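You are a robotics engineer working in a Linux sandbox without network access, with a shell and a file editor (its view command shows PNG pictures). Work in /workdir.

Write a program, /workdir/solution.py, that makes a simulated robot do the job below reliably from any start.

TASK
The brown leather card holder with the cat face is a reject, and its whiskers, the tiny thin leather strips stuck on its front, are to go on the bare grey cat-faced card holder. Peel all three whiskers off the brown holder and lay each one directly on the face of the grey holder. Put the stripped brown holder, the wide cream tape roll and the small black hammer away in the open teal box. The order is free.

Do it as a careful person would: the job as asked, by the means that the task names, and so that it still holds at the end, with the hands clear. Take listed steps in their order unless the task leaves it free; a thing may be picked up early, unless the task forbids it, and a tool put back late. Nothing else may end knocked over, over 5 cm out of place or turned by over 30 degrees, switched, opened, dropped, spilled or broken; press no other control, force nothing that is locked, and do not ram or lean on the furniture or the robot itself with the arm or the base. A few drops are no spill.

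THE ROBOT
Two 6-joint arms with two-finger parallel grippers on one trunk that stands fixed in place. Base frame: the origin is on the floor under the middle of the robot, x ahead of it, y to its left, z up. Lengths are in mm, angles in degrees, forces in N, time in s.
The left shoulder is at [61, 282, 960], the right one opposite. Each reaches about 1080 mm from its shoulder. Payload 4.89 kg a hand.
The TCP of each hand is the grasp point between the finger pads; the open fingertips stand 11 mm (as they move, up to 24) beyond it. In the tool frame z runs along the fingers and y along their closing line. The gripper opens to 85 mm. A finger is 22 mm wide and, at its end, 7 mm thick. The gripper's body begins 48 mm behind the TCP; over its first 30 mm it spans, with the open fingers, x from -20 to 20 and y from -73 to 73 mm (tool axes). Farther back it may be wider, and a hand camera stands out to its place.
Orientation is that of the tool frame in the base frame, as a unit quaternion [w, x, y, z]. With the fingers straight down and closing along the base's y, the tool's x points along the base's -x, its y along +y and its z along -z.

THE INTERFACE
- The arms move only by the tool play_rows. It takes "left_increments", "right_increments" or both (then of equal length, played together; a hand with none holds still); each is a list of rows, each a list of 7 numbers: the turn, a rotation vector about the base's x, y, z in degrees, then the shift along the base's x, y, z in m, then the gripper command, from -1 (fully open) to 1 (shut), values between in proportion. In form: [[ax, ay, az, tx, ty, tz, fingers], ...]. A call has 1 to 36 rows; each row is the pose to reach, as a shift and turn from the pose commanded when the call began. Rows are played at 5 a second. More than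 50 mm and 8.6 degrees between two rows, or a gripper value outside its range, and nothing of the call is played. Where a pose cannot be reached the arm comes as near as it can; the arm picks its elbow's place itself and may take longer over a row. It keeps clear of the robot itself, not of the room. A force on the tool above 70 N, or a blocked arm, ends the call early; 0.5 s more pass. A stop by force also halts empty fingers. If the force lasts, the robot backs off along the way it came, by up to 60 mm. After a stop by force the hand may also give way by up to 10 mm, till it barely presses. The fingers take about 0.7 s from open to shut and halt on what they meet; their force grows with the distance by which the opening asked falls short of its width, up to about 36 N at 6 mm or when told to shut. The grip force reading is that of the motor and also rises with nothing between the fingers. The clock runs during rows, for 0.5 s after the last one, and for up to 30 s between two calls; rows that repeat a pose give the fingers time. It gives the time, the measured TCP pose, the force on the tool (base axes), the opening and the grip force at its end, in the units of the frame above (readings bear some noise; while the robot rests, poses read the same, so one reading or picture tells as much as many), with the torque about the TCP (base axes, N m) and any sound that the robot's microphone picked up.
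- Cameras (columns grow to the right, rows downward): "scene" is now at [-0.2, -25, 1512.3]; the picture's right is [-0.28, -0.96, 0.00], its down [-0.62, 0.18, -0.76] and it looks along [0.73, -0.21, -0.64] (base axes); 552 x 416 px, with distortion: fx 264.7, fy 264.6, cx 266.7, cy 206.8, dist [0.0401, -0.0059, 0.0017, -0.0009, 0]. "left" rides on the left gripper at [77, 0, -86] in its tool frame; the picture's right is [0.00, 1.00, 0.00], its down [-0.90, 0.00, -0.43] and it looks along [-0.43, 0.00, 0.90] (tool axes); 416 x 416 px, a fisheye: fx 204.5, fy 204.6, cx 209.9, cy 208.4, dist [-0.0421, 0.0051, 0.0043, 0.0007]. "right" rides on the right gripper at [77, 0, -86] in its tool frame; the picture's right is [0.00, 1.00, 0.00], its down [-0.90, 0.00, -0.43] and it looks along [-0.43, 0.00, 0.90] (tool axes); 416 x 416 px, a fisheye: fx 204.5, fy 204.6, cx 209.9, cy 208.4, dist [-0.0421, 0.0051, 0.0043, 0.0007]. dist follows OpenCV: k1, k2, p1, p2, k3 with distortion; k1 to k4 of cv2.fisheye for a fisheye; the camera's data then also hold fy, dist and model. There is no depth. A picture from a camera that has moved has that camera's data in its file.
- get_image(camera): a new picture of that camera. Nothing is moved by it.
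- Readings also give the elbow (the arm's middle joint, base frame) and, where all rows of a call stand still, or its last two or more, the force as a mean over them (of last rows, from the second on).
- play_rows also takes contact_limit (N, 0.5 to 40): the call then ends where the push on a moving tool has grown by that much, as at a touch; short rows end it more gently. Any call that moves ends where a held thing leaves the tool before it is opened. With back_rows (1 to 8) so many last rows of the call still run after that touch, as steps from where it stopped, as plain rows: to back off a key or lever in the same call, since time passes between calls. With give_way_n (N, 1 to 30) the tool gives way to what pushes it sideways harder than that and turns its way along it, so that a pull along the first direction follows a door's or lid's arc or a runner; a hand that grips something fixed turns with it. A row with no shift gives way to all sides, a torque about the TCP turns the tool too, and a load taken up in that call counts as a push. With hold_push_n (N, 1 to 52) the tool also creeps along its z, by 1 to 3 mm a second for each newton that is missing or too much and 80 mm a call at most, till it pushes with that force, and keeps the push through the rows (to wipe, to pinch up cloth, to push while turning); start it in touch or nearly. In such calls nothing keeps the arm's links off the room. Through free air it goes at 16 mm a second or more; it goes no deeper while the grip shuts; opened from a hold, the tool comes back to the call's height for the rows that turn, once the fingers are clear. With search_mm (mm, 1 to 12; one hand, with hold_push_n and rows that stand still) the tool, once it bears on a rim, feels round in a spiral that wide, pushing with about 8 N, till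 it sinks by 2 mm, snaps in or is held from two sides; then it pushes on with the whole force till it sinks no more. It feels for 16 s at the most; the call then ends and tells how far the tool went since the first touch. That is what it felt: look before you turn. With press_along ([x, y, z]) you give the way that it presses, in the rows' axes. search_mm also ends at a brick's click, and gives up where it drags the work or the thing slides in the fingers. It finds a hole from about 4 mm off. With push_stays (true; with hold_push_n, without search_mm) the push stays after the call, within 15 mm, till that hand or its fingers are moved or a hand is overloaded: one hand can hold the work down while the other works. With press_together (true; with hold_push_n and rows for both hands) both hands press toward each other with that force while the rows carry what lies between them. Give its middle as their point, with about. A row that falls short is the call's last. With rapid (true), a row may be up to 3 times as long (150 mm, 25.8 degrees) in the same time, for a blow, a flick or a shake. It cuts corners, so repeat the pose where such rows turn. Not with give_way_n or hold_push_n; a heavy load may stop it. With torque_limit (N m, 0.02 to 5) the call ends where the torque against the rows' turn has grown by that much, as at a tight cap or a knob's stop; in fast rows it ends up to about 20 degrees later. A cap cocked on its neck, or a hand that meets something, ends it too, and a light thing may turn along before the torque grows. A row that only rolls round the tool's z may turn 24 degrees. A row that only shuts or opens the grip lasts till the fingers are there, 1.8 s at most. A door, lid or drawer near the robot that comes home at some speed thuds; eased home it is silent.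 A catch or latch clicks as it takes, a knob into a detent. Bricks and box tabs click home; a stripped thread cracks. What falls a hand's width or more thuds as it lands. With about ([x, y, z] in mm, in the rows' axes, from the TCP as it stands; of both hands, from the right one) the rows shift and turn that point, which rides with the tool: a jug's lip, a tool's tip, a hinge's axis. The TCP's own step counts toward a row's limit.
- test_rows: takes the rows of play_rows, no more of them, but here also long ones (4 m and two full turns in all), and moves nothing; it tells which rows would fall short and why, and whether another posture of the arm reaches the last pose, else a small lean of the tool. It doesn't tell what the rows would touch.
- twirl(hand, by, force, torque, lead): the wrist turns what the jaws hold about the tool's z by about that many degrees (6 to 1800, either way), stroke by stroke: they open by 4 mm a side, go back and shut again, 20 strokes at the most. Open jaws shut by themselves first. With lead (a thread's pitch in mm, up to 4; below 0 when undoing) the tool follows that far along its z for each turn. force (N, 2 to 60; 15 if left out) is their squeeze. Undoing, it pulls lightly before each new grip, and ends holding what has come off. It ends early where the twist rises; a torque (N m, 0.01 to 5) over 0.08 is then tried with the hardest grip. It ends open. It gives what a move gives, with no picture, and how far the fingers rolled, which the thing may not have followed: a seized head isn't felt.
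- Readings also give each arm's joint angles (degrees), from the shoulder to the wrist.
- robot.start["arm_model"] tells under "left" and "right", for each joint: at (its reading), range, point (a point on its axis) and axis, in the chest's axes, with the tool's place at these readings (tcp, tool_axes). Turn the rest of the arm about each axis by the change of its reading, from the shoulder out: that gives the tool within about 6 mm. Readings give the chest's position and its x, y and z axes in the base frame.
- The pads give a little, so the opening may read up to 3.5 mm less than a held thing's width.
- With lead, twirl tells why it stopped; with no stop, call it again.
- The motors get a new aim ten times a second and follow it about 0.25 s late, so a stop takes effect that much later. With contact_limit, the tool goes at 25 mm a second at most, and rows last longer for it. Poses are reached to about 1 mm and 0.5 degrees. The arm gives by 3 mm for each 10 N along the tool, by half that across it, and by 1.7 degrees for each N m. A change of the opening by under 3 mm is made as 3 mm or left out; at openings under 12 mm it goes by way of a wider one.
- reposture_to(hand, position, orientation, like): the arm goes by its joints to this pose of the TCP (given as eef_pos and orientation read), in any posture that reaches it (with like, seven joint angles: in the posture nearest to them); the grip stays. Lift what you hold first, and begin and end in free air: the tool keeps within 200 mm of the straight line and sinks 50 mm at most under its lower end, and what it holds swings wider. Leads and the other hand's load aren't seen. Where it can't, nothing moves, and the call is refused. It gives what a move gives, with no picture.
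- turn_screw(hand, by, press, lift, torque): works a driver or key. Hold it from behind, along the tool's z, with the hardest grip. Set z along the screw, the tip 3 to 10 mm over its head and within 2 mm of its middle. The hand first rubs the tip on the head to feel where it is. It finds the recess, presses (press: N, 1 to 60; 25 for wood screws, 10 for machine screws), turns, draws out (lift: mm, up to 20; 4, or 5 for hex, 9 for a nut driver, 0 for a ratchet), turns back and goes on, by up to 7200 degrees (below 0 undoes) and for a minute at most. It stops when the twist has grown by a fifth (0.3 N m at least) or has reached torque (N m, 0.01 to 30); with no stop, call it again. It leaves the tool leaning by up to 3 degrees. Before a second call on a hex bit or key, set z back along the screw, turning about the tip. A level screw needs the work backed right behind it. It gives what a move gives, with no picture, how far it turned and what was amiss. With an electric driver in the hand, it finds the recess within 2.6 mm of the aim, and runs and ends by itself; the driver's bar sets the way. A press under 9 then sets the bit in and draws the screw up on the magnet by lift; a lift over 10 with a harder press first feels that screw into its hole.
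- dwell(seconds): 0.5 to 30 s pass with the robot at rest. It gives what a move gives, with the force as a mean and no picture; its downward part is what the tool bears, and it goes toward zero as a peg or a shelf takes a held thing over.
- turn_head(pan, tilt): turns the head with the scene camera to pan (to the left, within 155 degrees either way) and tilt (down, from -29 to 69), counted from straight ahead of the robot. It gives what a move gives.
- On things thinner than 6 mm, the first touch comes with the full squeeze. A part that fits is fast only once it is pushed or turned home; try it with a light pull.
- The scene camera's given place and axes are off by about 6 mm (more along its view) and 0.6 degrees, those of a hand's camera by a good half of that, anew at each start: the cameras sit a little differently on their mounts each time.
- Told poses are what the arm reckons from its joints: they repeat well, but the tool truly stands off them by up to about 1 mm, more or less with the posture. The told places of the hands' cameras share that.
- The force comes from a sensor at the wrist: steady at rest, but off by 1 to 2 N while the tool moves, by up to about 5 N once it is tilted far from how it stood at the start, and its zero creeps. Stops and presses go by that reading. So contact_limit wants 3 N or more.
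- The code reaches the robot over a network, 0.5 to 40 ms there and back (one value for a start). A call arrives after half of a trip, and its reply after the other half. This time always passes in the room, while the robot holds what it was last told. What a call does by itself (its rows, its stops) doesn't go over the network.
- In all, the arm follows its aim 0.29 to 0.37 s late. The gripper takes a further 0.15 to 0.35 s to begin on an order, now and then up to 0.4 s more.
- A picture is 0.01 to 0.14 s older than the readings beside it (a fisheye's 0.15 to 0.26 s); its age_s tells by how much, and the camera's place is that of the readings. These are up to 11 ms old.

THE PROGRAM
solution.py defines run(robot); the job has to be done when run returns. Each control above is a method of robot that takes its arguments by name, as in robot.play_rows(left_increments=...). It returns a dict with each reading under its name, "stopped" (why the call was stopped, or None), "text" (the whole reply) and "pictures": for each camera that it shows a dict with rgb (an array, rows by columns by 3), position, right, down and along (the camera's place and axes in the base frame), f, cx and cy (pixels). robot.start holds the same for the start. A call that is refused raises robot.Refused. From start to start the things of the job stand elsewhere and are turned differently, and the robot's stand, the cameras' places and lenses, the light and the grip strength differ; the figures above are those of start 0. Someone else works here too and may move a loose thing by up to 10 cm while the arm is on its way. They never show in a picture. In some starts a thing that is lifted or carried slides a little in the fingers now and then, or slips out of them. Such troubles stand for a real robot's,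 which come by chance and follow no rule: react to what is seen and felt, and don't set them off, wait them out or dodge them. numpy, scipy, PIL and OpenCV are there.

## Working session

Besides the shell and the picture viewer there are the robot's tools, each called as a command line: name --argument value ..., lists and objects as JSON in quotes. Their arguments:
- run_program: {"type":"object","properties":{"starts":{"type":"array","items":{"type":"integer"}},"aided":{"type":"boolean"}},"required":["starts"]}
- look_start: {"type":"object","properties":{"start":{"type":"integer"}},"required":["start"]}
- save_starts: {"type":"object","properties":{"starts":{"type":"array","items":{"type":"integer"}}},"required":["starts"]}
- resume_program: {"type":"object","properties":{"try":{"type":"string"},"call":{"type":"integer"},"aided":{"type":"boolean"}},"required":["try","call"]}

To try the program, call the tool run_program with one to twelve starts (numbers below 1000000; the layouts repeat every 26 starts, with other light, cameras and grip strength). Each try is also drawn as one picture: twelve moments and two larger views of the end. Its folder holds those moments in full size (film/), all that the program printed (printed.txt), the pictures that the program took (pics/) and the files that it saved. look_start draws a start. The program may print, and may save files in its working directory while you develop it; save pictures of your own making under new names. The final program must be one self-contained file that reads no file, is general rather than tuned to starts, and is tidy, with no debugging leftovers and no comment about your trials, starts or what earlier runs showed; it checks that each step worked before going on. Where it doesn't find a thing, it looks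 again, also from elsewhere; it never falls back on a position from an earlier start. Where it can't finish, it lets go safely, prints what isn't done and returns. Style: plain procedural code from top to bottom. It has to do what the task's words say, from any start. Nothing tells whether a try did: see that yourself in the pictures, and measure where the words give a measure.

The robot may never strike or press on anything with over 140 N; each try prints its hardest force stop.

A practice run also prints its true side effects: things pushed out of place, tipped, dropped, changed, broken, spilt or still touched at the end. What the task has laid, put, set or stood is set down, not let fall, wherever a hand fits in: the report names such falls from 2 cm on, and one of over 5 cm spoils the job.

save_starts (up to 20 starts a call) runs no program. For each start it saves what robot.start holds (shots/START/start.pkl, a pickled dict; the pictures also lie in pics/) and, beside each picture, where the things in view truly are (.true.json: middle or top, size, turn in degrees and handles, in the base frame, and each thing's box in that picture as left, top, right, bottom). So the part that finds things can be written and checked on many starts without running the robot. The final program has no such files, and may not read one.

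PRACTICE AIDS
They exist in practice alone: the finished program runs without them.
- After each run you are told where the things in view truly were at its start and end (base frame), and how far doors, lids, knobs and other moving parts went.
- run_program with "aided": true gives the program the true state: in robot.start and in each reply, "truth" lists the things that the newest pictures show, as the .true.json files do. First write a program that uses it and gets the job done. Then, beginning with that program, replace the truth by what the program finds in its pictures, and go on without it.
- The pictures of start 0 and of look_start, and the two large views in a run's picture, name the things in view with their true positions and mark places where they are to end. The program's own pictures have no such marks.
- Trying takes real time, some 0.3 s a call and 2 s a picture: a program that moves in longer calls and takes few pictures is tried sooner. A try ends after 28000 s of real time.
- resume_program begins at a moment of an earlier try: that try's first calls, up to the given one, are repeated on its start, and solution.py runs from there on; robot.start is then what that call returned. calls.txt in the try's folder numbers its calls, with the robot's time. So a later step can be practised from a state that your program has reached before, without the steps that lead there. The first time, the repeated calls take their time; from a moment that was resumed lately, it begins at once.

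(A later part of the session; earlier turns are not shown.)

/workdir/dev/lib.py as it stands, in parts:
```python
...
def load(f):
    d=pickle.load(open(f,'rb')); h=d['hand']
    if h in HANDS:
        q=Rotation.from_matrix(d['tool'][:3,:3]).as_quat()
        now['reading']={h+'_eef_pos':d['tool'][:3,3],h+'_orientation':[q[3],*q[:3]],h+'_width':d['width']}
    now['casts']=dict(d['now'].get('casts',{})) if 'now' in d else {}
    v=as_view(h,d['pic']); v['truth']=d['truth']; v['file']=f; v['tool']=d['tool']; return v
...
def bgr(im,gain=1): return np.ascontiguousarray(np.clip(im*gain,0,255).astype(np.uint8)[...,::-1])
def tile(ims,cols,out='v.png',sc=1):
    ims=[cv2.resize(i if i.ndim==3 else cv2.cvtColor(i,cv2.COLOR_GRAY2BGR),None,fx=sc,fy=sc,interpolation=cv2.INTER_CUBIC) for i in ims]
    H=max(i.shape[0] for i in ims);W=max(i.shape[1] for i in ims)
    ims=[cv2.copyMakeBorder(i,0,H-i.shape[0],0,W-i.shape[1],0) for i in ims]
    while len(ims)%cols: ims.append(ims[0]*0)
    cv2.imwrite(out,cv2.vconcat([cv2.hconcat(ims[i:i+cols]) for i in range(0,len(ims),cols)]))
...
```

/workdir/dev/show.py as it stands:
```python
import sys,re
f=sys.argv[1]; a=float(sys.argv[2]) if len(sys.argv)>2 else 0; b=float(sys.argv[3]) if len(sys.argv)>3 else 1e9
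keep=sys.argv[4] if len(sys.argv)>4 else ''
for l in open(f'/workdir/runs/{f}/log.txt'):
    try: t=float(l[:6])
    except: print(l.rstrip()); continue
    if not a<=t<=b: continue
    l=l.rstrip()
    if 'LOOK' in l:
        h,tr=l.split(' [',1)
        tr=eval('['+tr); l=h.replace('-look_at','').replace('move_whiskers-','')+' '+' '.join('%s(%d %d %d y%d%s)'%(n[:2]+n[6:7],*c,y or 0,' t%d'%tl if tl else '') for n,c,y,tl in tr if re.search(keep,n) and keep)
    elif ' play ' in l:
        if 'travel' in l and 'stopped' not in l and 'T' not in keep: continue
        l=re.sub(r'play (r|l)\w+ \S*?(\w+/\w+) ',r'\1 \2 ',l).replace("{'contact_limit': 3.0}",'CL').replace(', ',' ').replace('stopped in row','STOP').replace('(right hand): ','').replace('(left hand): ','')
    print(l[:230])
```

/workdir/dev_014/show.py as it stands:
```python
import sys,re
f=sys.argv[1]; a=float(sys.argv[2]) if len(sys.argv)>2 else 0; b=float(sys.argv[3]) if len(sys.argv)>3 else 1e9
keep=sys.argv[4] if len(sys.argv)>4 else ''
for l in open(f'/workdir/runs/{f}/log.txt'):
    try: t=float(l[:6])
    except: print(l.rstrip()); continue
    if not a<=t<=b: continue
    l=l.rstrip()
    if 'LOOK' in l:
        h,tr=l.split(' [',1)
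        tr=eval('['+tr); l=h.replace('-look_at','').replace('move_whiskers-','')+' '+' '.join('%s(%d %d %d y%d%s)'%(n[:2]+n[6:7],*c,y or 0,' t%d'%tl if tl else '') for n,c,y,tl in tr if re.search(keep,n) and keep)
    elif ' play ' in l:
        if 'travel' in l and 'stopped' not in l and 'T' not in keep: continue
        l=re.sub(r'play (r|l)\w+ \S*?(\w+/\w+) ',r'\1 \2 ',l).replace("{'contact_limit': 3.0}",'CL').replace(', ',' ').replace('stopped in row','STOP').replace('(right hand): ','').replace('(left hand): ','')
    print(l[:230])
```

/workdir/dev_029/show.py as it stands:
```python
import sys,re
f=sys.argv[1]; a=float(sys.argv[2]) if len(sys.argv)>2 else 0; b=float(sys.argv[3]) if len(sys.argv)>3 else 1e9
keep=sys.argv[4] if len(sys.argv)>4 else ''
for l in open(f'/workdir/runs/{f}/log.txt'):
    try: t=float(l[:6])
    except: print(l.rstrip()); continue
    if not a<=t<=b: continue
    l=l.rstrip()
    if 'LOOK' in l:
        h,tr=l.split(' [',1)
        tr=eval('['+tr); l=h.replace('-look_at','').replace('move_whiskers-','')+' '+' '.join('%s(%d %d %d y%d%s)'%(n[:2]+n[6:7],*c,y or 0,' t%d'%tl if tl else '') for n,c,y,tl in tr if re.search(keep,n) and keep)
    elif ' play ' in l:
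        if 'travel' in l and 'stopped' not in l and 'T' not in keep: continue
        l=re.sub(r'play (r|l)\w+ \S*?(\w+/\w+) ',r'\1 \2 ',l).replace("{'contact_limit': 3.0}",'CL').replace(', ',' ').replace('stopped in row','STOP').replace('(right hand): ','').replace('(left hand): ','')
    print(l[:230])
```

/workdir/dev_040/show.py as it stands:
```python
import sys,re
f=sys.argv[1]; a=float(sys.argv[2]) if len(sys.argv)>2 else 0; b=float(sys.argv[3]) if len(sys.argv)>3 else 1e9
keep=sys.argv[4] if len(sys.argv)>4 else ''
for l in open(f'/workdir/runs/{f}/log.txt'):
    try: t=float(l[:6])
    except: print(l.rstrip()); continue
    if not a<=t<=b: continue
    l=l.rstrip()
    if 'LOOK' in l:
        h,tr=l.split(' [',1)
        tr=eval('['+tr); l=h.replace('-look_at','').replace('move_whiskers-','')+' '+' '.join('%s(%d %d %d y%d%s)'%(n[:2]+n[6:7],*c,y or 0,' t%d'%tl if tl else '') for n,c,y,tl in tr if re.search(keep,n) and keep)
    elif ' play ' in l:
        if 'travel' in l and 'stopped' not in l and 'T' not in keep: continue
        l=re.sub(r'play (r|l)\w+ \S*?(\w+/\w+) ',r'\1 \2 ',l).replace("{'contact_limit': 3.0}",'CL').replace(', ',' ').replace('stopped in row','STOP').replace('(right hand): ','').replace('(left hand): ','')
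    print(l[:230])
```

```bash
cd /workdir && python3 dev/show.py 046_start11 120 290 'TROUB|spot (brown|box)|LOOK' | cut -c1-90 | awk '/LOOK/{printf "\n%s %s", $1, $3; next}{$1="";printf "%s;", $0}' | cut -c1-170 | head -22; echo; python3 dev/show.py 046_start22 200 300 'TROUB|LOOK' | grep -E 'TROUB|LOOK'| cut -c1-70 | head -8
```

```text
 r travel/play 8 [892.3 -74.5 985.9] goal [892.4 -74.9 985.5] tilt 20 F [0.8 0.0 -0;
122.0 17_put_away-is_in_box-locate-follow spot box (909.2 -10.7 750.0 y46) 0.80; spot tape roll in the box (926.7 -13.4 756.0 y0) 0.83; spot tape roll in the box (925.0 -
124.0 18_put_away-put_back still box (909.2 -10.7 750.0 y46) (909.6 -10.7 750.0 y46) 0.84 True; r travel/play 7 [755.5 -21.0 944.3] goal [755.5 -21.0 944.0] tilt 0 F [0.3
126.2 19_put_away-put_back still grey holder (755.5 -48.7 750.0 y-59) (755.5 -49.2 750.0 y-59) 0.93 True; r travel/play 8 [637.1 107.3 923.9] goal [637.3 106.8 924.0] til
128.7 20_put_away-locate-follow spot brown holder (644.5 78.6 750.0 y-45) 0.95; r travel/play 14 [657.3 65.0 921.7] goal [657.5 64.8 921.3] tilt 22 F [0.0 -0.3 -0; r trav
137.8 21_put_away-take still brown holder (644.5 78.6 750.0 y-45) (644.0 78.8 750.0 y-45) 0.95 True; r touch/play 10 {'contact_limit': 6.0} [666.7 44.7 784.3] goal [666.7
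157.3 22_put_away-is_in_box-locate-follow spot box (908.7 -11.4 750.0 y45) 0.74; spot brown holder (840.5 25.0 847.0 y62) 0.56; r travel/play 10 [628.2 51.8 924.4] goal [
160.7 23_put_away-is_in_box-follow spot brown holder (755.8 -47.6 750.0 y-60) 0.00; spot brown holder (935.3 -78.5 750.0 y-27) 0.72; r travel/play 12 [881.8 -132.1 907.4]
165.9 24_put_away-is_in_box-follow spot brown holder (812.8 33.7 750.0 y-34) 0.26; spot brown holder (778.8 54.4 750.0 y-29) 0.62; r travel/play 9 [763.3 27.1 924.4] goal
170.6 25_put_away-is_in_box-follow spot brown holder (898.2 19.0 750.0 y-26) 0.69; spot brown holder (898.2 19.0 750.0 y-26) 0.70; r travel/play 7 [845.5 -34.2 907.3] goa
175.1 26_put_away-is_in_box-follow spot brown holder (802.6 -7.7 750.0 y-28) 0.66; spot brown holder (801.9 -7.3 750.0 y-28) 0.66; r travel/play 7 [779.9 -29.1 924.8] goa
179.9 27_put_away-is_in_box-follow spot brown holder (834.1 -21.2 750.0 y-29) 0.70; r travel/play 6 [854.4 -66.3 927.3] goal [854.5 -65.5 927.0] tilt 15 F [0.6 0.5 -0;
182.4 28_put_away-put_back still box (908.7 -11.4 750.0 y45) (908.9 -11.2 750.0 y45) 0.73 True; r travel/play 6 [735.6 -69.2 944.1] goal [736.0 -68.7 944.0] tilt 0 F [0.2
184.5 29_put_away-put_back still grey holder (755.5 -49.2 750.0 y-59) (755.4 -48.1 750.0 y-59) 0.93 True; r travel/play 10 [915.7 -234.9 923.5] goal [916.3 -234.5 924.0] 
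187.4 30_put_away-locate-follow spot hammer (963.5 -214.3 750.0 y-67) 0.96; r travel/play 21 [946.9 -237.6 922.4] goal [946.8 -237.3 921.7] tilt 7 F [0.3 0.4; r travel/pl
198.9 31_put_away-take still hammer (963.5 -214.3 750.0 y-67) (964.5 -216.1 750.0 y-68) 0.85 True; r touch/play 10 {'contact_limit': 6.0} [969.1 -241.4 790.4] goal [969.3
217.6 32_put_away-is_in_box-locate-follow spot box (907.0 -10.5 750.0 y45) 0.65; spot box (906.9 -10.5 750.0 y45) 0.65; r travel/play 21 [862.0 -51.2 937.5] goal [861.4 -
228.6 33_put_away-is_in_box-locate-follow spot box (906.4 -10.0 750.0 y45) 0.64; spot box (906.5 -9.8 750.0 y45) 0.64; r travel/play 6 [877.6 -82.2 1027.1] goal [877.9 -8
231.8 34_put_away-is_in_box-locate spot box (906.4 -10.2 750.0 y45) 0.57; r travel/play 6 [886.2 -84.4 937.3] goal [886.3 -85.1 937.0] tilt 15 F [0.8 0.4 -0;
234.3 35_put_away-is_in_box-locate-follow spot box (906.4 -9.9 750.0 y45) 0.64; spot box (906.4 -9.8 750.0 y45) 0.64; r travel/play 18 [841.2 -9.5 985.5] goal [840.8 -9.8
239.7 36_put_away-is_in_box-locate-follow spot box (883.0 22.9 750.0 y58) 0.00; spot box (748.8 -214.4 750.0 y45) 0.00; r travel/play 9 [854.1 -227.2 1059.0] goal [854.1 
243.2 37_put_away-is_in_box-locate spot box (748.8 -109.5 750.0 y44) 0.60; r travel/play 8 [774.6 -109.2 954.3] goal [774.7 -109.5 954.0] tilt 0 F [0.5 -0.3;

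 202.2 LOOK 30_put_away-take-locate-follow 
 205.0 LOOK 31_put_away-take-locate-follow 
 209.0 LOOK 32_put_away-take 
 221.6 TROUBLE injected hammer 66.98453128811599
 221.6 TROUBLE injected
 229.4 LOOK 33_put_away-is_in_box-locate-follow 
 232.4 LOOK 34_put_away-is_in_box-follow 
 236.3 LOOK 35_put_away-is_in_box-follow 
```

```bash
cd /workdir && python3 - <<'E'
exec(open('dev/lib.py').read())
ims=[]
for r,ns in (('046_start11',(22,27,32)),('046_start22',(33,))):
    for n in ns: ims.append(bgr(load(glob.glob(f'runs/{r}/{n}_*.pkl')[0])['rgb']))
tile(ims,4,sc=0.95)
E
```

```text
(no output)
```

View /workdir/v.png

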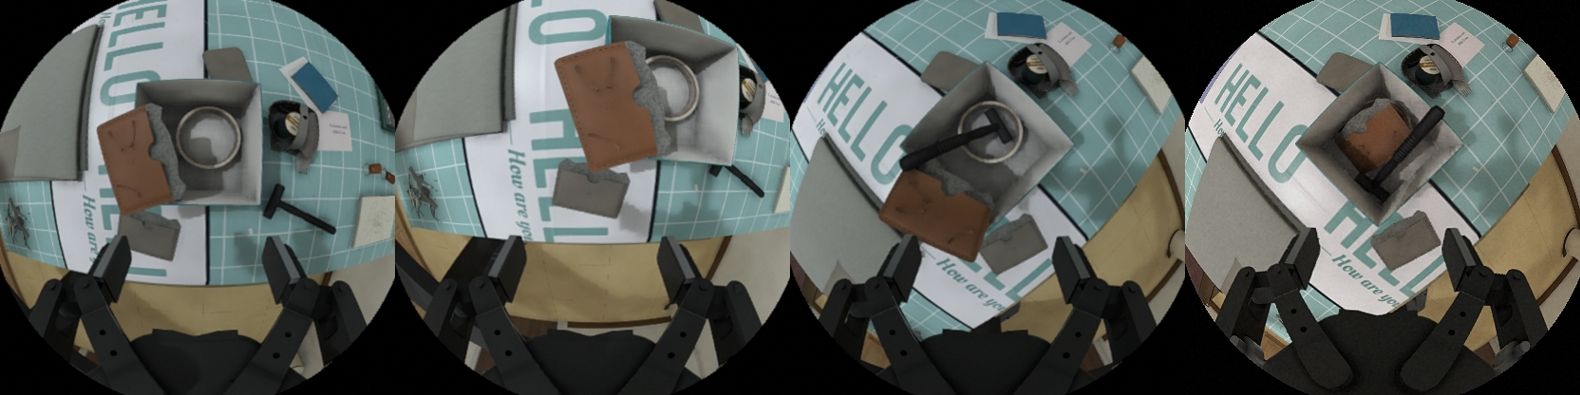

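```bash
cd /workdir; wc -l dev/p*.py; cat dev/build.sh; cat dev/p1_head.py
```

```text
  246 dev/p1_head.py
  160 dev/p2a_cam.py
  254 dev/p2b_find.py
  292 dev/p3_plan.py
  647 dev/p4_job.py
 1599 total
cd /workdir; cat dev/p1_head.py dev/p2a_cam.py dev/p2b_find.py dev/p3_plan.py dev/p4_job.py > solution.py
[ "$1" = final ] || cat dev/d9_debug.py >> solution.py
python3 -c "import ast;ast.parse(open('solution.py').read())" && wc -l solution.py
"""Moves the three whiskers from the brown card holder to the grey one, then puts
the brown holder, the tape roll and the hammer into the teal box.

Lengths are in mm and angles in degrees. A pose is a 4 x 4 matrix in the base frame.
"""
import functools
import itertools

import cv2
import numpy as np
from scipy.optimize import least_squares
from scipy.spatial.transform import Rotation

# The bench and the things on it.
BENCH = 750.0                    # height of the bench top
FACE = 4.5                       # a card holder's face over the bench
WHISKER_LENGTH = 26.0
TAPE_OUTER, TAPE_INNER, TAPE_HEIGHT = 44.0, 38.5, 19.0
HAMMER_LENGTH, HEAD_LENGTH, HEAD_THICKNESS = 160.0, 55.0, 17.0
BOX_INNER, BOX_OUTER, BOX_FLOOR, BOX_RIM = 62.0, 65.5, 4.0, 97.0
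WHITE = (0.03, 0.0, -0.07)       # the cloth's white in neutral light: logarithms of red, green and blue, less green

# The arms: an elbow arm with an offset wrist.
HANDS = ("right", "left")
SIDE = {"left": 1.0, "right": -1.0}
SHOULDER = {"left": np.array([60.0, 420.0, 960.0]), "right": np.array([60.0, -420.0, 960.0])}
WRIST_ASIDE, WRIST_AHEAD, WRIST_TO_TCP = 133.3, 99.7, 242.1
STRETCH_MIN, STRETCH_MAX, TWIST_MAX = 150.0, 806.0, 171.0
REACH = 1100.0                   # from a shoulder
ROBOT_FRONT = 180.0              # what shows nearer than this is the robot's own stand
CAMERA_IN_TOOL = np.array([77.0, 0.0, -86.0])
OPEN = 85.0                      # the fingers' full opening
TRAVEL = BENCH + 170.0           # TCP height at which an empty hand clears everything nearby
LOW = BENCH + 48.0               # TCP height at which it clears everything but the box
HOVER = 36.0                     # height of the fingertips over a holder for a last look
HEAP = 48.0                      # how far over the box's floor a thing may come to rest on the others
OVER_RIM = BOX_RIM + 26.0        # the lift that takes a thing from the box's floor to above its rim
HEMMED = 1000.0                  # the cost of a grasp for which the fingers have no room
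ROCKS = (5.0, 9.0)               # how far the hand rocks to peel a whisker, at the first and the second try

# Two ways to pinch a whisker: the opening on the way down, and the openings that show the whisker held.
BY_ENDS = dict(wide=36.0, held=(23.5, 29.0))
BY_SIDES = dict(wide=14.0, held=(1.2, 6.5))

UP = np.array([0.0, 0.0, 1.0])
now = {}                         # the robot, its last reading and what is known so far


class Trouble(Exception):
    """A step that could not be carried out."""


# ---------------------------------------------------------------- poses

def shift(x=0.0, y=0.0, z=0.0):
    pose = np.eye(4)
    pose[:3, 3] = x, y, z
    return pose


def turn(axis, angle):
    pose = np.eye(4)
    i, j = {"x": (1, 2), "y": (2, 0), "z": (0, 1)}[axis]
    c, s = np.cos(np.radians(angle)), np.sin(np.radians(angle))
    pose[i, i], pose[i, j], pose[j, i], pose[j, j] = c, -s, s, c
    return pose


def on_bench(x, y, yaw):
    return shift(x, y, BENCH) @ turn("z", yaw)


def yaw_of(pose):
    return np.degrees(np.arctan2(pose[1, 0], pose[0, 0]))


def pointing_down(yaw, pitch=0.0, roll=0.0):
    """Fingers down, the camera behind them as seen along yaw; pitch swings the fingers ahead."""
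    return turn("z", yaw) @ turn("x", roll) @ turn("y", 180.0 - pitch)


def raised(pose, height):
    return shift(z=height) @ pose


def at_height(pose, z):
    return raised(pose, z - pose[2, 3])


def carry(poses, points):
    """Points given in the frame of each pose, in the frame that the poses are given in."""
    return points @ np.swapaxes(poses[..., :3, :3], -1, -2) + poses[..., None, :3, 3]


def places_in(pose, points):
    """The x and the y of points of any array shape in the frame of a pose."""
    return np.moveaxis((points - pose[:3, 3]) @ pose[:3, :2], -1, 0)


def unit(vectors):
    return vectors / np.linalg.norm(vectors, axis=-1, keepdims=True)


def apart(a, b):
    return np.linalg.norm(a[:2, 3] - b[:2, 3])


def tilt_of(poses):
    return np.degrees(np.arccos(np.clip(-poses[..., 2, 2], -1.0, 1.0)))


# ---------------------------------------------------------------- the arm's shape

def wrist_axis(hand, position, along):
    """The axis of the last joint but one, and how far the arm is stretched to reach it."""
    wrist = position - WRIST_TO_TCP * along - SHOULDER[hand]
    radius = np.maximum(np.hypot(wrist[..., 0], wrist[..., 1]), WRIST_ASIDE)
    heading = np.arctan2(wrist[..., 1], wrist[..., 0]) + SIDE[hand] * np.arcsin(WRIST_ASIDE / radius)
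    across = np.stack([-np.sin(heading), np.cos(heading), 0.0 * heading], -1)
    axis = unit(np.cross(along, across))
    return axis, np.linalg.norm(wrist + SIDE[hand] * WRIST_ASIDE * across - WRIST_AHEAD * axis, axis=-1)


def posture(hand, poses):
    """The arm's stretch and the twist of its last joint at these tool poses."""
    along, ahead = poses[..., :3, 2], -poses[..., :3, 0]
    axis, stretch = wrist_axis(hand, poses[..., :3, 3], along)
    sine = np.sum(np.cross(ahead, axis) * along, -1)
    return stretch, np.degrees(np.arctan2(sine, np.sum(ahead * axis, -1)))


def twist_between(hand, start, poses):
    return np.abs(posture(hand, poses)[1] - posture(hand, start)[1])


def reachable(hand, poses, spare=0.0):
    stretch, twist = posture(hand, poses)
    return (stretch > STRETCH_MIN + spare) & (stretch < STRETCH_MAX - spare) & (np.abs(twist) < TWIST_MAX - spare / 2)


def fingertip(width):
    """How far the fingertips stand beyond the TCP at this opening."""
    return np.sqrt(57.5 ** 2 - (width / 2 - 5.7) ** 2) - 33.0


@functools.lru_cache
def hand_outline(width):
    """Points on the outside of the fingers, the gripper's body and the camera, in the tool frame."""
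    tip, half = fingertip(width), width / 2
    elbow = (14.0, 62.0 + width * 0.08, -64.0 - width * 0.28)
    finger = [(11.0, half + 7.5, tip), (11.0, half + 13.0, tip - 34.0), (14.0, half + 31.5, tip - 50.0), elbow,
              (14.0, 55.0, -100.0)]
    link = [(20.0, half + 10.0, tip - 42.0), (20.0, 20.0, -66.0), (30.0, 38.0, -66.0), (32.0, 32.0, -240.0)]
    points = []
    for chain in (finger, link):
        for a, b in zip(chain, chain[1:]):
            points += list(np.linspace(a, b, 6))
    points = [p * (sx, sy, 1) for p in points for sx in (1, -1) for sy in (1, -1)]
    for along in (0.0, 0.35):
        points += [CAMERA_IN_TOOL * (1 - along, 1, 1) + corner
                   for corner in itertools.product((-16, 16), (-22, 22), (-30, 10))]
    return np.unique(np.round(points, 1), axis=0)


# ---------------------------------------------------------------- moving

def tool(hand):
    """The measured pose of a hand's TCP."""
    w, x, y, z = now["reading"][hand + "_orientation"]
    pose = shift(*now["reading"][hand + "_eef_pos"])
    pose[:3, :3] = Rotation.from_quat([x, y, z, w]).as_matrix()
    return pose


def opening(hand):
    return now["reading"][hand + "_width"]


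def play(hand, poses, **options):
    """Plays one call's worth of poses; returns why it stopped, or None."""
    start = now["aim"][hand]
    grip = float(np.clip(1.0 - 2.0 * now["width"][hand] / OPEN, -1.0, 1.0))
    rows = []
    for pose in poses:
        spin = Rotation.from_matrix(pose[:3, :3] @ start[:3, :3].T).as_rotvec(degrees=True)
        rows.append([*spin.tolist(), *((pose[:3, 3] - start[:3, 3]) / 1000.0).tolist(), grip])
    try:
        now["reading"] = reading = now["robot"].play_rows(**{hand + "_increments": rows}, **options)
    except now["robot"].Refused as refusal:
        raise Trouble(refusal) from refusal
    astray = np.linalg.norm(tool(hand)[:3, 3] - poses[-1][:3, 3]) > 4.0
    now["aim"][hand] = tool(hand) if reading["stopped"] or astray or "hold_push_n" in options else poses[-1]
    return reading["stopped"]


def way_between(hand, start, goal):
    """Closely spaced poses along a straight line; a long turn keeps within the last joint's range."""
    t = np.linspace(0.0, 1.0, 400)[:, None]
    poses = np.tile(np.eye(4), (len(t), 1, 1))
    poses[:, :3, 3] = (1 - t) * start[:3, 3] + t * goal[:3, 3]
    first, last = posture(hand, start)[1], posture(hand, goal)[1]
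    if abs(last - first) < 45.0:
        spin = Rotation.from_matrix(goal[:3, :3] @ start[:3, :3].T).as_rotvec()
        poses[:, :3, :3] = Rotation.from_rotvec(t * spin).as_matrix() @ start[:3, :3]
    else:
        along = unit((1 - t) * start[:3, 2] + t * goal[:3, 2])
        axis = wrist_axis(hand, poses[:, :3, 3], along)[0]
        twist = np.radians((1 - t) * first + t * last)
        back = -(np.cos(twist) * axis + np.sin(twist) * np.cross(axis, along))
        poses[:, :3, :3] = np.stack([back, np.cross(along, back), along], -1)
    return poses


def go(hand, *goals, width=None, step=40.0, settle=0, **options):
    """Moves through the goals, at most step mm a row; returns why it stopped, or None."""
    if width is not None:
        now["width"][hand] = width
    rows, start = [], now["aim"][hand]
    for goal in goals:
        poses = way_between(hand, start, goal)
        spins = Rotation.from_matrix(poses[1:, :3, :3] @ np.swapaxes(poses[:-1, :3, :3], 1, 2)).magnitude()
        lengths = np.linalg.norm(np.diff(poses[:, :3, 3], axis=0), axis=1)
        effort = np.cumsum(np.maximum(np.degrees(spins) / 7.5, lengths / step) + 1e-9)
        marks = np.linspace(0.0, effort[-1], int(np.ceil(effort[-1])) + 1)[1:-1]
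        rows += list(poses[np.searchsorted(effort, marks) + 1]) + [goal]
        start = goal
    rows += [start] * settle
    for part in np.array_split(np.array(rows), int(np.ceil(len(rows) / 22))):
        stopped = play(hand, part, **options)
        if stopped:
            return stopped
    return None


def set_fingers(hand, width):
    now["width"][hand] = width
    return play(hand, [now["aim"][hand]] * 6)


def touch(hand, goal, step=1.5, force=3.0):
    """Moves slowly towards the goal; tells whether it met something on the way."""
    return go(hand, goal, step=step, contact_limit=force) is not None


def press(hand, force):
    play(hand, [now["aim"][hand]] * 5, hold_push_n=force)
```

```bash
cd /workdir; cat dev/p2a_cam.py
```

```text
# ---------------------------------------------------------------- cameras

def as_view(camera, picture):
    """A picture with its camera's told pose and a mask of the pixels that show the room."""
    told = shift(*picture["position"])
    told[:3, :3] = Rotation.from_matrix(np.stack([picture["right"], picture["down"], picture["along"]], 1)).as_matrix()
    rgb = np.asarray(picture["rgb"], np.float32)
    clear = np.ones(rgb.shape[:2], np.uint8)
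    if camera in HANDS:
        clear[:] = 0
        cv2.circle(clear, (round(picture["cx"]), round(picture["cy"])), round(0.49 * len(clear)), 1, -1)
    view = dict(camera=camera, told=told, rgb=rgb, level=cv2.GaussianBlur(np.log(rgb + 6.0), (0, 0), 0.6), clear=clear,
                fisheye=picture["model"] == "fisheye", bend=np.asarray(picture["dist"], float),
                focal=np.array([picture["f"], picture["fy"]]), middle=np.array([picture["cx"], picture["cy"]]))
    if camera in HANDS:
        hide_own_hand(view)
    balance(view)
    return view


def balance(view):
    """Takes the colour cast out of a view, going by the white and grey things in all of its camera's pictures."""
    level = view["level"][(view["clear"] > 0) & (view["rgb"].max(-1) < 245.0) & (view["rgb"].min(-1) > 45.0)]
    tints = (level - level[:, 1:2] - WHITE)[redness(level) < 0.28]
    casts = now["casts"].setdefault(view["camera"], [])
    if len(tints):
        # The tan floor is yellower than white, and the cloth's green is less red.
        tints = tints[tints[:, 2] > np.percentile(tints[:, 2], 85) - 0.15]
        red = np.percentile(tints[:, 0], 75, method="nearest")
        casts.append(np.median(tints[np.abs(tints[:, 0] - red) < 0.04], 0))
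    view["level"] -= np.median(casts or [0.0], 0)


def hide_own_hand(view):
    width = opening(view["camera"])
    tip, half = fingertip(width), width / 2
    outline = [(-11, half - 1, tip + 1), (11, half - 1, tip + 1), (11, half + 9, tip + 1), (11, half + 15, tip - 34),
               (14, half + 34, tip - 50), (14, 76, -90), (30, 0, -75), (30, 0, -58), (20, max(half - 8, 0), tip - 50),
               (-11, half - 1, tip - 40)]
    for side in (1, -1):
        corners = np.array(outline) * (1, side, 1)
        edge = np.concatenate([np.linspace(a, b, 8) for a, b in zip(corners, np.roll(corners, -1, 0))])
        hull = pixels(view, carry(tool(view["camera"]), edge))
        cv2.fillPoly(view["clear"], [np.round(hull).astype(np.int32)], 0)
    if now.get("load"):
        hull = cv2.convexHull(pixels(view, carry(tool(view["camera"]), now["load"]["body"])).astype(np.int32))
        cv2.fillPoly(view["clear"], [hull], 0)
    view["clear"][round(0.77 * len(view["clear"])):] = 0
    view["clear"] = cv2.erode(view["clear"], np.ones((9, 9), np.uint8))


def camera_pose(view):
    """Where the camera truly stood: its told pose, corrected by how it sits on its mount."""
    return view["told"] @ now["mount"].get(view["camera"], np.eye(4))


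def pixels(view, points):
    pose, k = camera_pose(view), view["bend"]
    local = (points - pose[:3, 3]) @ pose[:3, :3]
    x, y, z = local[..., 0], local[..., 1], local[..., 2]
    if view["fisheye"]:
        off = np.hypot(x, y) + 1e-9
        angle = np.arctan2(off, z)
        t = angle * angle
        scale = angle * (1 + t * (k[0] + t * (k[1] + t * (k[2] + t * k[3])))) / off
        flat = np.stack([x * scale, y * scale], -1)
    else:
        z = np.maximum(z, 0.4 * np.hypot(x, y) + 1e-9)
        x, y = x / z, y / z
        t = x * x + y * y
        scale = 1 + t * (k[0] + t * (k[1] + t * k[4]))
        flat = np.stack([x * scale + 2 * k[2] * x * y + k[3] * (t + 2 * x * x),
                         y * scale + k[2] * (t + 2 * y * y) + 2 * k[3] * x * y], -1)
    return flat * view["focal"] + view["middle"]


def sample(image, spots, border=cv2.BORDER_CONSTANT):
    """The image's values at these pixel places, whatever the shape of their array."""
    flat = spots.reshape(-1, 2).astype(np.float32)
    padded = np.concatenate([flat, np.zeros((-len(flat) % 1024, 2), np.float32)]).reshape(-1, 1024, 2)
    values = cv2.remap(image, padded, None, cv2.INTER_LINEAR, borderMode=border)
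    return values.reshape(-1, *image.shape[2:])[:len(flat)].reshape(*spots.shape[:-1], *image.shape[2:])


def grid(frame, half_x, half_y, cell):
    """Points that cover a frame's plane, rows along its y and columns along its x."""
    xs, ys = (np.arange(-round(half / cell), round(half / cell) + 1) * cell for half in (half_x, half_y))
    return frame[:3, 3] + xs[None, :, None] * frame[:3, 0] + ys[:, None, None] * frame[:3, 1]


def top_down(view, points, layer="rgb"):
    """The picture redrawn on a grid of points, and which of them it shows."""
    spots = pixels(view, points)
    return sample(view[layer], spots), sample(view["clear"], spots) > 0


def contrast(rgb):
    """Fine detail of a picture as 8-bit grey, whatever the light on it."""
    level = cv2.GaussianBlur(np.log(rgb[..., 0] + 8.0), (0, 0), 1.0)
    return np.clip(128 + 250 * (level - cv2.GaussianBlur(level, (0, 0), 8.0)), 0, 255).astype(np.uint8)


def shared_marks(first, second):
    """Marks on the bench that two views both show, as the points where each of them sees them."""
    eyes = [camera_pose(view)[:3, 3] for view in (first, second)]
    points = grid(shift(*((eyes[0] + eyes[1]) / 2)[:2], BENCH), 280, 280, 1.25)
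    (a, seen_a), (b, seen_b) = top_down(first, points), top_down(second, points)
    usable = seen_a & seen_b
    for eye in eyes:
        usable &= np.linalg.norm(points - eye, axis=-1) < 2.2 * (eye[2] - BENCH)
    usable = cv2.erode(usable.astype(np.uint8), np.ones((19, 19), np.uint8))
    a, b = contrast(a), contrast(b)
    here = cv2.goodFeaturesToTrack(a, 250, 0.05, 8, mask=usable, blockSize=7)
    if here is None:
        return np.zeros((0, 3)), np.zeros((0, 3))
    there, found, misfit = cv2.calcOpticalFlowPyrLK(a, b, here, None, winSize=(19, 19), maxLevel=2)
    back = cv2.calcOpticalFlowPyrLK(b, a, there, None, winSize=(19, 19), maxLevel=2)[0]
    good = ((found[:, 0] > 0) & (misfit[:, 0] < 22) & (np.linalg.norm(back - here, axis=-1)[:, 0] < 0.5)
            & (np.linalg.norm(there - here, axis=-1)[:, 0] < 18))
    return [points[0, 0] + 1.25 * np.pad(spots[good, 0], ((0, 0), (0, 1))) for spots in (here, there)]


def as_mount(offset, spin):
    mount = shift(*offset)
    mount[:3, :3] = Rotation.from_rotvec(spin, degrees=True).as_matrix()
    return mount


def mark_gaps(numbers, views, rays):
    """How far apart pairs of rays meet the bench; the numbers hold the mount's offset and turn, and each view's turn."""
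    poses = [view["told"] @ as_mount(numbers[:3], numbers[3:6] + own)
             for view, own in zip(views, numbers[6:].reshape(-1, 3))]
    ends = []
    for i, local in rays:
        down = local @ poses[i][:3, :3].T
        ends.append(poses[i][:2, 3] + down[:, :2] * (BENCH - poses[i][2, 3]) / down[:, 2:])
    return np.concatenate(ends[::2]) - np.concatenate(ends[1::2])


def mount_misfits(numbers, views, rays, slack, spread):
    gaps = mark_gaps(numbers, views, rays)
    return np.r_[(gaps / np.sqrt(1.0 + np.sum(gaps ** 2, 1, keepdims=True) / slack ** 2)).ravel(), numbers / spread]


def calibrate(views):
    """Finds how a hand's camera sits on its mount, so that its views agree on the marks of the bench.

    Each view may also be turned by a hair from its told pose. Tells whether enough marks agree.
    """
    spread = np.r_[2.5, 2.5, 5.0, 0.3, 0.3, 0.3, np.full(3 * len(views), 0.12)]
    numbers = np.zeros(len(spread))
    for slack in (3.0, 0.8):
        rays = [(i, (marks - camera_pose(views[i])[:3, 3]) @ camera_pose(views[i])[:3, :3])
                for pair in itertools.combinations(range(len(views)), 2)
                for i, marks in zip(pair, shared_marks(views[pair[0]], views[pair[1]]))]
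        numbers = least_squares(mount_misfits, numbers, args=(views, rays, slack, spread)).x
        now["mount"][views[0]["camera"]] = as_mount(numbers[:3], numbers[3:6])
    return np.sum(np.linalg.norm(mark_gaps(numbers, views, rays), axis=1) < 1.0) >= 100
```

```bash
cd /workdir; cat dev/p2b_find.py
```

```text
# ---------------------------------------------------------------- finding things by their outlines

def outline(corners, cue, closed=True):
    """Points along an anticlockwise outline, as rows of place, outward normal and colour cue."""
    corners = np.array(corners, float)
    rows = []
    for a, b in zip(corners, np.roll(corners, -1, 0) if closed else corners[1:]):
        count, along = max(round(np.linalg.norm(b - a) / 3.0), 1), unit(b - a)
        rows += [(*(a + (b - a) * (i + 0.5) / count), along[1], -along[0], *cue) for i in range(count)]
    return np.array(rows)


def circle(radius):
    angles = np.radians(np.arange(0.0, 360.0, 7.5))
    return radius * np.stack([np.cos(angles), np.sin(angles)], 1)


def ring(cue):
    return np.r_[outline(circle(TAPE_OUTER), cue), outline(circle(TAPE_INNER)[::-1], cue)]


def mirrored(corners):
    return corners + [(-x, y) for x, y in corners[::-1]]


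# A cue weighs the logarithms of red, green and blue; it is higher inside the outline than outside.
REDDER, DULLER, DARKER = (6.5, -6.5, 0.0), (2.7, -4.0, -1.4), (-0.7, -0.7, -0.7)
CREAMIER, LESS_TEAL, LIGHTER = (11.0, 0.0, -8.5), (12.0, -6.0, -6.0), (3.0, 2.0, 0.0)
BROWNER = (1.0, -0.5, -0.5)
POCKET = mirrored([(50, -36.5), (50, 22), (10, 21), (7, 14.5), (2, 12.5)])
EARS = mirrored([(50, 22), (50, 27), (39, 37), (28, 33), (12, 36)])

# For each thing: the height of its outline, the turn after which it looks the same, and the outline.
SHAPES = {
    "brown holder": (2.5, 360, np.r_[outline(POCKET, REDDER), outline(EARS, DULLER, closed=False)]),
    "brown holder's back": (4.0, 360, outline([(50, -36.5)] + EARS + [(-50, -36.5)], REDDER)),
    "grey holder": (2.5, 360, outline([(50, -36.5)] + EARS + [(-50, -36.5)], DULLER)),
    "tape roll": (TAPE_HEIGHT, 1, ring(CREAMIER)),
    "tape roll in the box": (TAPE_HEIGHT, 1, ring(LIGHTER)),
    "hammer": (8.0, 360, outline([(-80, -27.5), (-63, -27.5), (-63, -6), (79, -7), (79, 7), (-63, 6), (-63, 27.5),
                                  (-80, 27.5)], DARKER)),
    "box": (BOX_RIM, 90, outline(mirrored([(63, -63), (63, 63)]), LESS_TEAL)),
}
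# The least match that is trusted.
SURE = {"brown holder": 0.64, "grey holder": 0.8, "tape roll": 0.62, "hammer": 0.8, "box": 0.72}


def likely_poses(view, name, centre, radius):
    """The few poses around a centre at which the thing's outline matches the picture's edges best."""
    height, symmetry, rows = SHAPES[name]
    rows = rows[::2]
    cell = max(1.5, (camera_pose(view)[2, 3] - BENCH - height) / 120.0)
    rim, side = int(np.hypot(rows[:, 0], rows[:, 1]).max() / cell) + 1, 2 * int(radius / cell) + 1
    points = grid(shift(*centre + height * UP), *[(side // 2 + rim) * cell] * 2, cell)
    level, seen = top_down(view, points, "level")
    cues, kinds = np.unique(rows[:, 4:], axis=0, return_inverse=True)
    facing = {}
    for kind, cue in enumerate(cues.astype(np.float32)):
        down_y, down_x = np.gradient(-4.0 * cv2.GaussianBlur(level @ cue, (0, 0), 1.3))
        steep = np.hypot(down_x, down_y) + 1e-6
        for way, (x, y) in enumerate(circle(1.0)[::2].astype(np.float32)):
            facing[kind, way] = np.where(seen, (x * down_x + y * down_y) * np.tanh(steep) / steep, np.float32(0.3))
    best, best_yaw = np.full((side, side), -np.inf), np.zeros((side, side))
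    for yaw in np.arange(0.0, symmetry, 5.0):
        spots = np.round(rows[:, :2] @ turn("z", yaw)[:2, :2].T / cell).astype(int) + rim
        ways = np.round((np.degrees(np.arctan2(rows[:, 3], rows[:, 2])) + yaw) / 15.0).astype(int) % 24
        score = np.zeros((side, side), np.float32)
        for (x, y), kind, way in zip(spots, kinds.ravel(), ways):
            score += facing[kind, way][y:y + side, x:x + side]
        best_yaw[score > best] = yaw
        best = np.maximum(best, score)
    poses = []
    for _ in range(40):
        y, x = np.unravel_index(np.argmax(best), best.shape)
        poses.append(shift(*points[y + rim, x + rim] - height * UP) @ turn("z", best_yaw[y, x]))
        cv2.circle(best, (int(x), int(y)), round(20 / cell), -len(rows), -1)
    return list(itertools.islice((pose for pose in poses if has_its_colours(view, name, pose)), 4)) or poses[:1]


def fit_outline(view, name, pose, share=0.7):
    """Slides and turns the outline onto the picture's edges; gives the pose and how well they match (up to 1).

    The match falls where less than the given share of the outline is in view.
    """
    height, symmetry, rows = SHAPES[name]
    offsets = np.arange(-60, 61) * 0.25
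    span = round((1.2 + 0.005 * np.linalg.norm(camera_pose(view)[:3, 3] - pose[:3, 3])) / 0.25)
    lever = np.radians(rows[:, 0] * rows[:, 3] - rows[:, 1] * rows[:, 2])
    across = np.insert(rows[:, None, :2] + offsets[:, None] * rows[:, None, 2:4], 2, height, axis=-1)
    for pace in (2.0, 0.7, 0.25):
        level, seen = top_down(view, carry(pose, across), "level")
        profile = np.sum(level * rows[:, None, 4:], -1)
        seen = np.roll(seen, span, 1) & np.roll(seen, -span, 1)
        steps = seen * (np.roll(profile, span, 1) - np.roll(profile, -span, 1))
        steps[:, :span] = steps[:, -span:] = 0.0
        paces = pace * np.arange(-3, 4)
        moves = np.array(list(itertools.product(paces, paces, 0.8 * paces if symmetry > 1 else [0.0])))
        slid = np.clip(np.round(moves @ np.c_[rows[:, 2:4], lever].T / 0.25).astype(int) + 60, 0, 120)
        met = steps[np.arange(len(rows)), slid]
        best = np.argmax(np.sum(met / (2.0 + np.abs(met)), 1))
        pose = pose @ shift(*moves[best, :2]) @ turn("z", moves[best, 2])
    return pose, np.tanh(met[best]).sum() / max(seen[:, 60].sum(), share * len(rows))


def has_its_colours(view, name, pose):
    """Tells the brown holder from the grey one, the hammer from shapes on the tan floor, the box by its walls."""
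    if name == "brown holder's back" and not shows_its_back(view, pose):
        return False
    if "holder" in name:
        level, seen = top_down(view, grid(pose @ shift(0.0, -8.0, FACE), 44, 20, 4.0), "level")
        return seen.any() and (np.median(redness(level)[seen]) > 0.22) == ("brown" in name)
    if name == "hammer":
        level, seen = top_down(view, grid(pose @ shift(-25.0), 70, 40, 4.0), "level")
        return seen.any() and np.percentile((level[..., 0] - level[..., 2])[seen], 25) < 0.15
    if name == "box":
        level, seen = top_down(view, grid(raised(pose, BOX_RIM), 52, 52, 4.0), "level")
        inside = redness(level)[seen]
        if len(inside) < 50 or np.percentile(inside, 6) < max(np.median(inside) - 0.35, -0.13):
            return False
        walls = [pose @ turn("z", side) @ shift(BOX_OUTER, 0.0, 55.0) @ turn("y", 90) for side in range(0, 360, 90)]
        facing = [grid(wall, 36, 54, 9.0) for wall in walls if (camera_pose(view)[:3, 3] - wall[:3, 3]) @ wall[:3, 2] > 30.0]
        if facing:
            level, seen = top_down(view, np.array(facing), "level")
            return seen.sum() < 20 or np.median(redness(level)[seen]) < -0.27
    return True


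def shows_its_back(view, holder):
    """The brown holder's ears are grey on its front and brown on its back."""
    level, seen = top_down(view, grid(holder @ shift(0.0, 28.0, FACE), 40, 2, 2.0), "level")
    return seen.any() and np.median(redness(level)[seen]) > 0.22


def redness(level):
    return level[..., 0] - level[..., 1]


def spot(view, name, centre, radius):
    """The best match for a thing within a radius of a point of the surface it lies on."""
    shapes = [name] + ["brown holder's back"] * (name == "brown holder" and now["stripped"])
    fits = [(shape, *fit_outline(view, shape, pose)) for shape in shapes for pose in likely_poses(view, shape, centre, radius)]
    return max(((pose, match * has_its_colours(view, shape, pose)) for shape, pose, match in fits), key=lambda fit: fit[1])


# ---------------------------------------------------------------- finding whiskers

STRIP_CELL = 0.5
STRIP = np.array([(x, 0.0, 0.0) for x in np.linspace(-WHISKER_LENGTH / 2, WHISKER_LENGTH / 2, 9)])
NOSE = np.c_[circle(4.5)[::6] + (0.0, -7.5), np.full(8, FACE)]


def disc(diameter):
    return cv2.getStructuringElement(cv2.MORPH_ELLIPSE, (2 * round(diameter / STRIP_CELL / 2) + 1,) * 2)


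def holders_out():
    return [now[name] for name in ("brown holder", "grey holder") if name not in now["stowed"]]


def strips(evidence, points, least):
    """The whisker-long streaks in a map of evidence (0 to 1) over a grid of points, the clearest first."""
    evidence, found = evidence.astype(np.float32), []
    half = round(11.0 / STRIP_CELL)
    lines = np.zeros((18, 2 * half + 1, 2 * half + 1), np.float32)
    for line, end in zip(lines, np.round(half * np.array([turn("z", 10 * i)[:2, 0] for i in range(18)])).astype(int)):
        cv2.line(line, (half - end).tolist(), (half + end).tolist(), 1.0)
    for _ in range(6):
        widened = cv2.dilate(evidence, disc(2.0))
        scores = np.array([cv2.filter2D(widened, -1, line / line.sum(), borderType=cv2.BORDER_CONSTANT) for line in lines])
        way, y, x = np.unravel_index(np.argmax(scores), scores.shape)
        if scores[way, y, x] < least:
            break
        pose = shift(*points[y, x]) @ turn("z", 10 * way)
        for _ in range(5):
            along, across = np.abs(places_in(pose, points))
            near = (along < 17.5) & (across < 3.5)
            weights = np.minimum(evidence[near], 0.5) ** 3 + 1e-9
            axis = np.linalg.eigh(np.cov(points[near, :2].T, aweights=weights))[1][:, 1]
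            pose = shift(*np.average(points[near], 0, weights)) @ turn("z", np.degrees(np.arctan2(axis[1], axis[0])))
        if evidence[(along > 19.0) & (along < 30.0) & (across < 3.5)].sum() < 0.5 * evidence[near].sum():
            found.append(pose)
        evidence[(along < 17.5) & (across < 4.5)] = 0.0
    return found


def over_bench(level):
    """Which cells of a top-down picture are well away from the tan floor, and so from the bench's edge."""
    floor = level[..., 1] - level[..., 2] > np.maximum(cv2.GaussianBlur(redness(level), (0, 0), 1.0) + 0.12, 0.27)
    return cv2.dilate(cv2.erode(floor.astype(np.uint8), disc(6.0)), disc(44.0)) == 0


def red_streaks(level):
    """Evidence for thin things that are redder than their ground."""
    red = cv2.GaussianBlur(redness(level), (0, 0), 1.0)
    ground = cv2.blur(cv2.morphologyEx(red, cv2.MORPH_OPEN, disc(8.0)), (9, 9))
    return np.clip((red - np.maximum(ground + 0.05, 0.1)) / 0.12, 0.0, 1.0) * over_bench(level)


def face_zones(points):
    """Which points of a holder's frame lie on its pocket, on the part of it without stitches, and off it."""
    x, y = np.abs(points[..., 0]), points[..., 1]
    pocket = (x < 50.0) & (y > -36.5) & (y < 18.5) & (np.hypot(x, y - 21.5) > 11.5)
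    beyond = (x > 51.0) | (y < -38.0) | (y > 23.0) | (np.hypot(x, y - 22.5) < 7.0)
    return pocket, pocket & (x < 44.0) & (y > -30.5), beyond


def stuck_whiskers(sightings):
    """The whiskers on the brown holder, in its frame. Brown on brown, they show by their dark flanks alone."""
    points = grid(shift(0.0, -8.0, FACE), 64, 44, STRIP_CELL)
    _, plain, beyond = face_zones(points)
    streaks = []
    for view, pose in sightings:
        level, seen = top_down(view, carry(pose, points), "level")
        dark = cv2.morphologyEx(cv2.GaussianBlur(level[..., :2].mean(-1), (0, 0), 0.7), cv2.MORPH_BLACKHAT, disc(3.0))
        flanks = np.clip((dark - np.median(dark[plain]) * 2.0) / 0.08, 0.0, 1.0)
        streaks.append(cv2.dilate(seen * (flanks * plain + red_streaks(level) * beyond), disc(2.0)))
    return strips(np.mean(streaks, 0), points, 0.68)


def laid_whiskers(view, holder):
    """The whiskers that touch the grey holder, in its frame: red, or pale on their backs, or dark on their edges."""
    points = grid(shift(0.0, 0.0, FACE), 82, 68, STRIP_CELL)
    pocket, plain, beyond = face_zones(points)
    level, seen = top_down(view, carry(holder, points), "level")
    smooth = cv2.GaussianBlur(level, (0, 0), 0.7)
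    pale = cv2.morphologyEx(smooth.mean(-1), cv2.MORPH_TOPHAT, disc(6.0))
    dark = cv2.morphologyEx(smooth.mean(-1), cv2.MORPH_BLACKHAT, disc(3.0))
    beige = cv2.morphologyEx(smooth, cv2.MORPH_BLACKHAT, disc(6.0)) @ (-0.6, 0.0, 1.6)
    overturned = np.max([pale * plain, 0.7 * pale * pocket, dark * plain, beige * beyond * (points[..., 1] < 18.5)], 0)
    evidence = np.maximum(red_streaks(level), np.clip((overturned - 0.1) / 0.1, 0.0, 1.0)) * seen
    return [whisker for whisker in strips(evidence, points, 0.5)
            if gaps_to(np.eye(4), carry(whisker, STRIP), 48.0, 34.0) < 0.0]


def fallen_whiskers(view, centre, half):
    """The thin brown lines around a point of the bench that end where a whisker would, in the bench's frame."""
    points = grid(shift(*centre[:2]), half, half, STRIP_CELL)
    level, seen = top_down(view, carry(now["bench"], points), "level")
    smooth = cv2.GaussianBlur(level, (0, 0), 1.0)
    dark = cv2.morphologyEx(smooth, cv2.MORPH_BLACKHAT, disc(7.0))
    browner, darker = -dark @ BROWNER, dark.mean(-1)
    evidence = np.clip((browner - 0.03) / 0.08, 0.0, 1.0) * (smooth @ BROWNER > 0.02) * seen
    _, patches, sizes, _ = cv2.connectedComponentsWithStats((evidence > 0.25).astype(np.uint8))
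    evidence *= (np.hypot(sizes[:, 2], sizes[:, 3]) < 42.0 / STRIP_CELL)[patches] * (darker > 0.08) * over_bench(level)
    found = []
    for whisker in strips(evidence, points, 0.6):
        x, y = places_in(whisker, points)
        middle, *ends = [(np.abs(x - along) < 6.0) & (np.abs(y) < 4.0) for along in (0.0, -24.0, 24.0)]
        tint, shade = np.percentile(browner[middle], 90), np.percentile(darker[middle], 80)
        if tint > 0.12 and all(end.any() and np.percentile(darker[end], 80) < tint + shade / 2 for end in ends):
            found.append(whisker)
    return found
```

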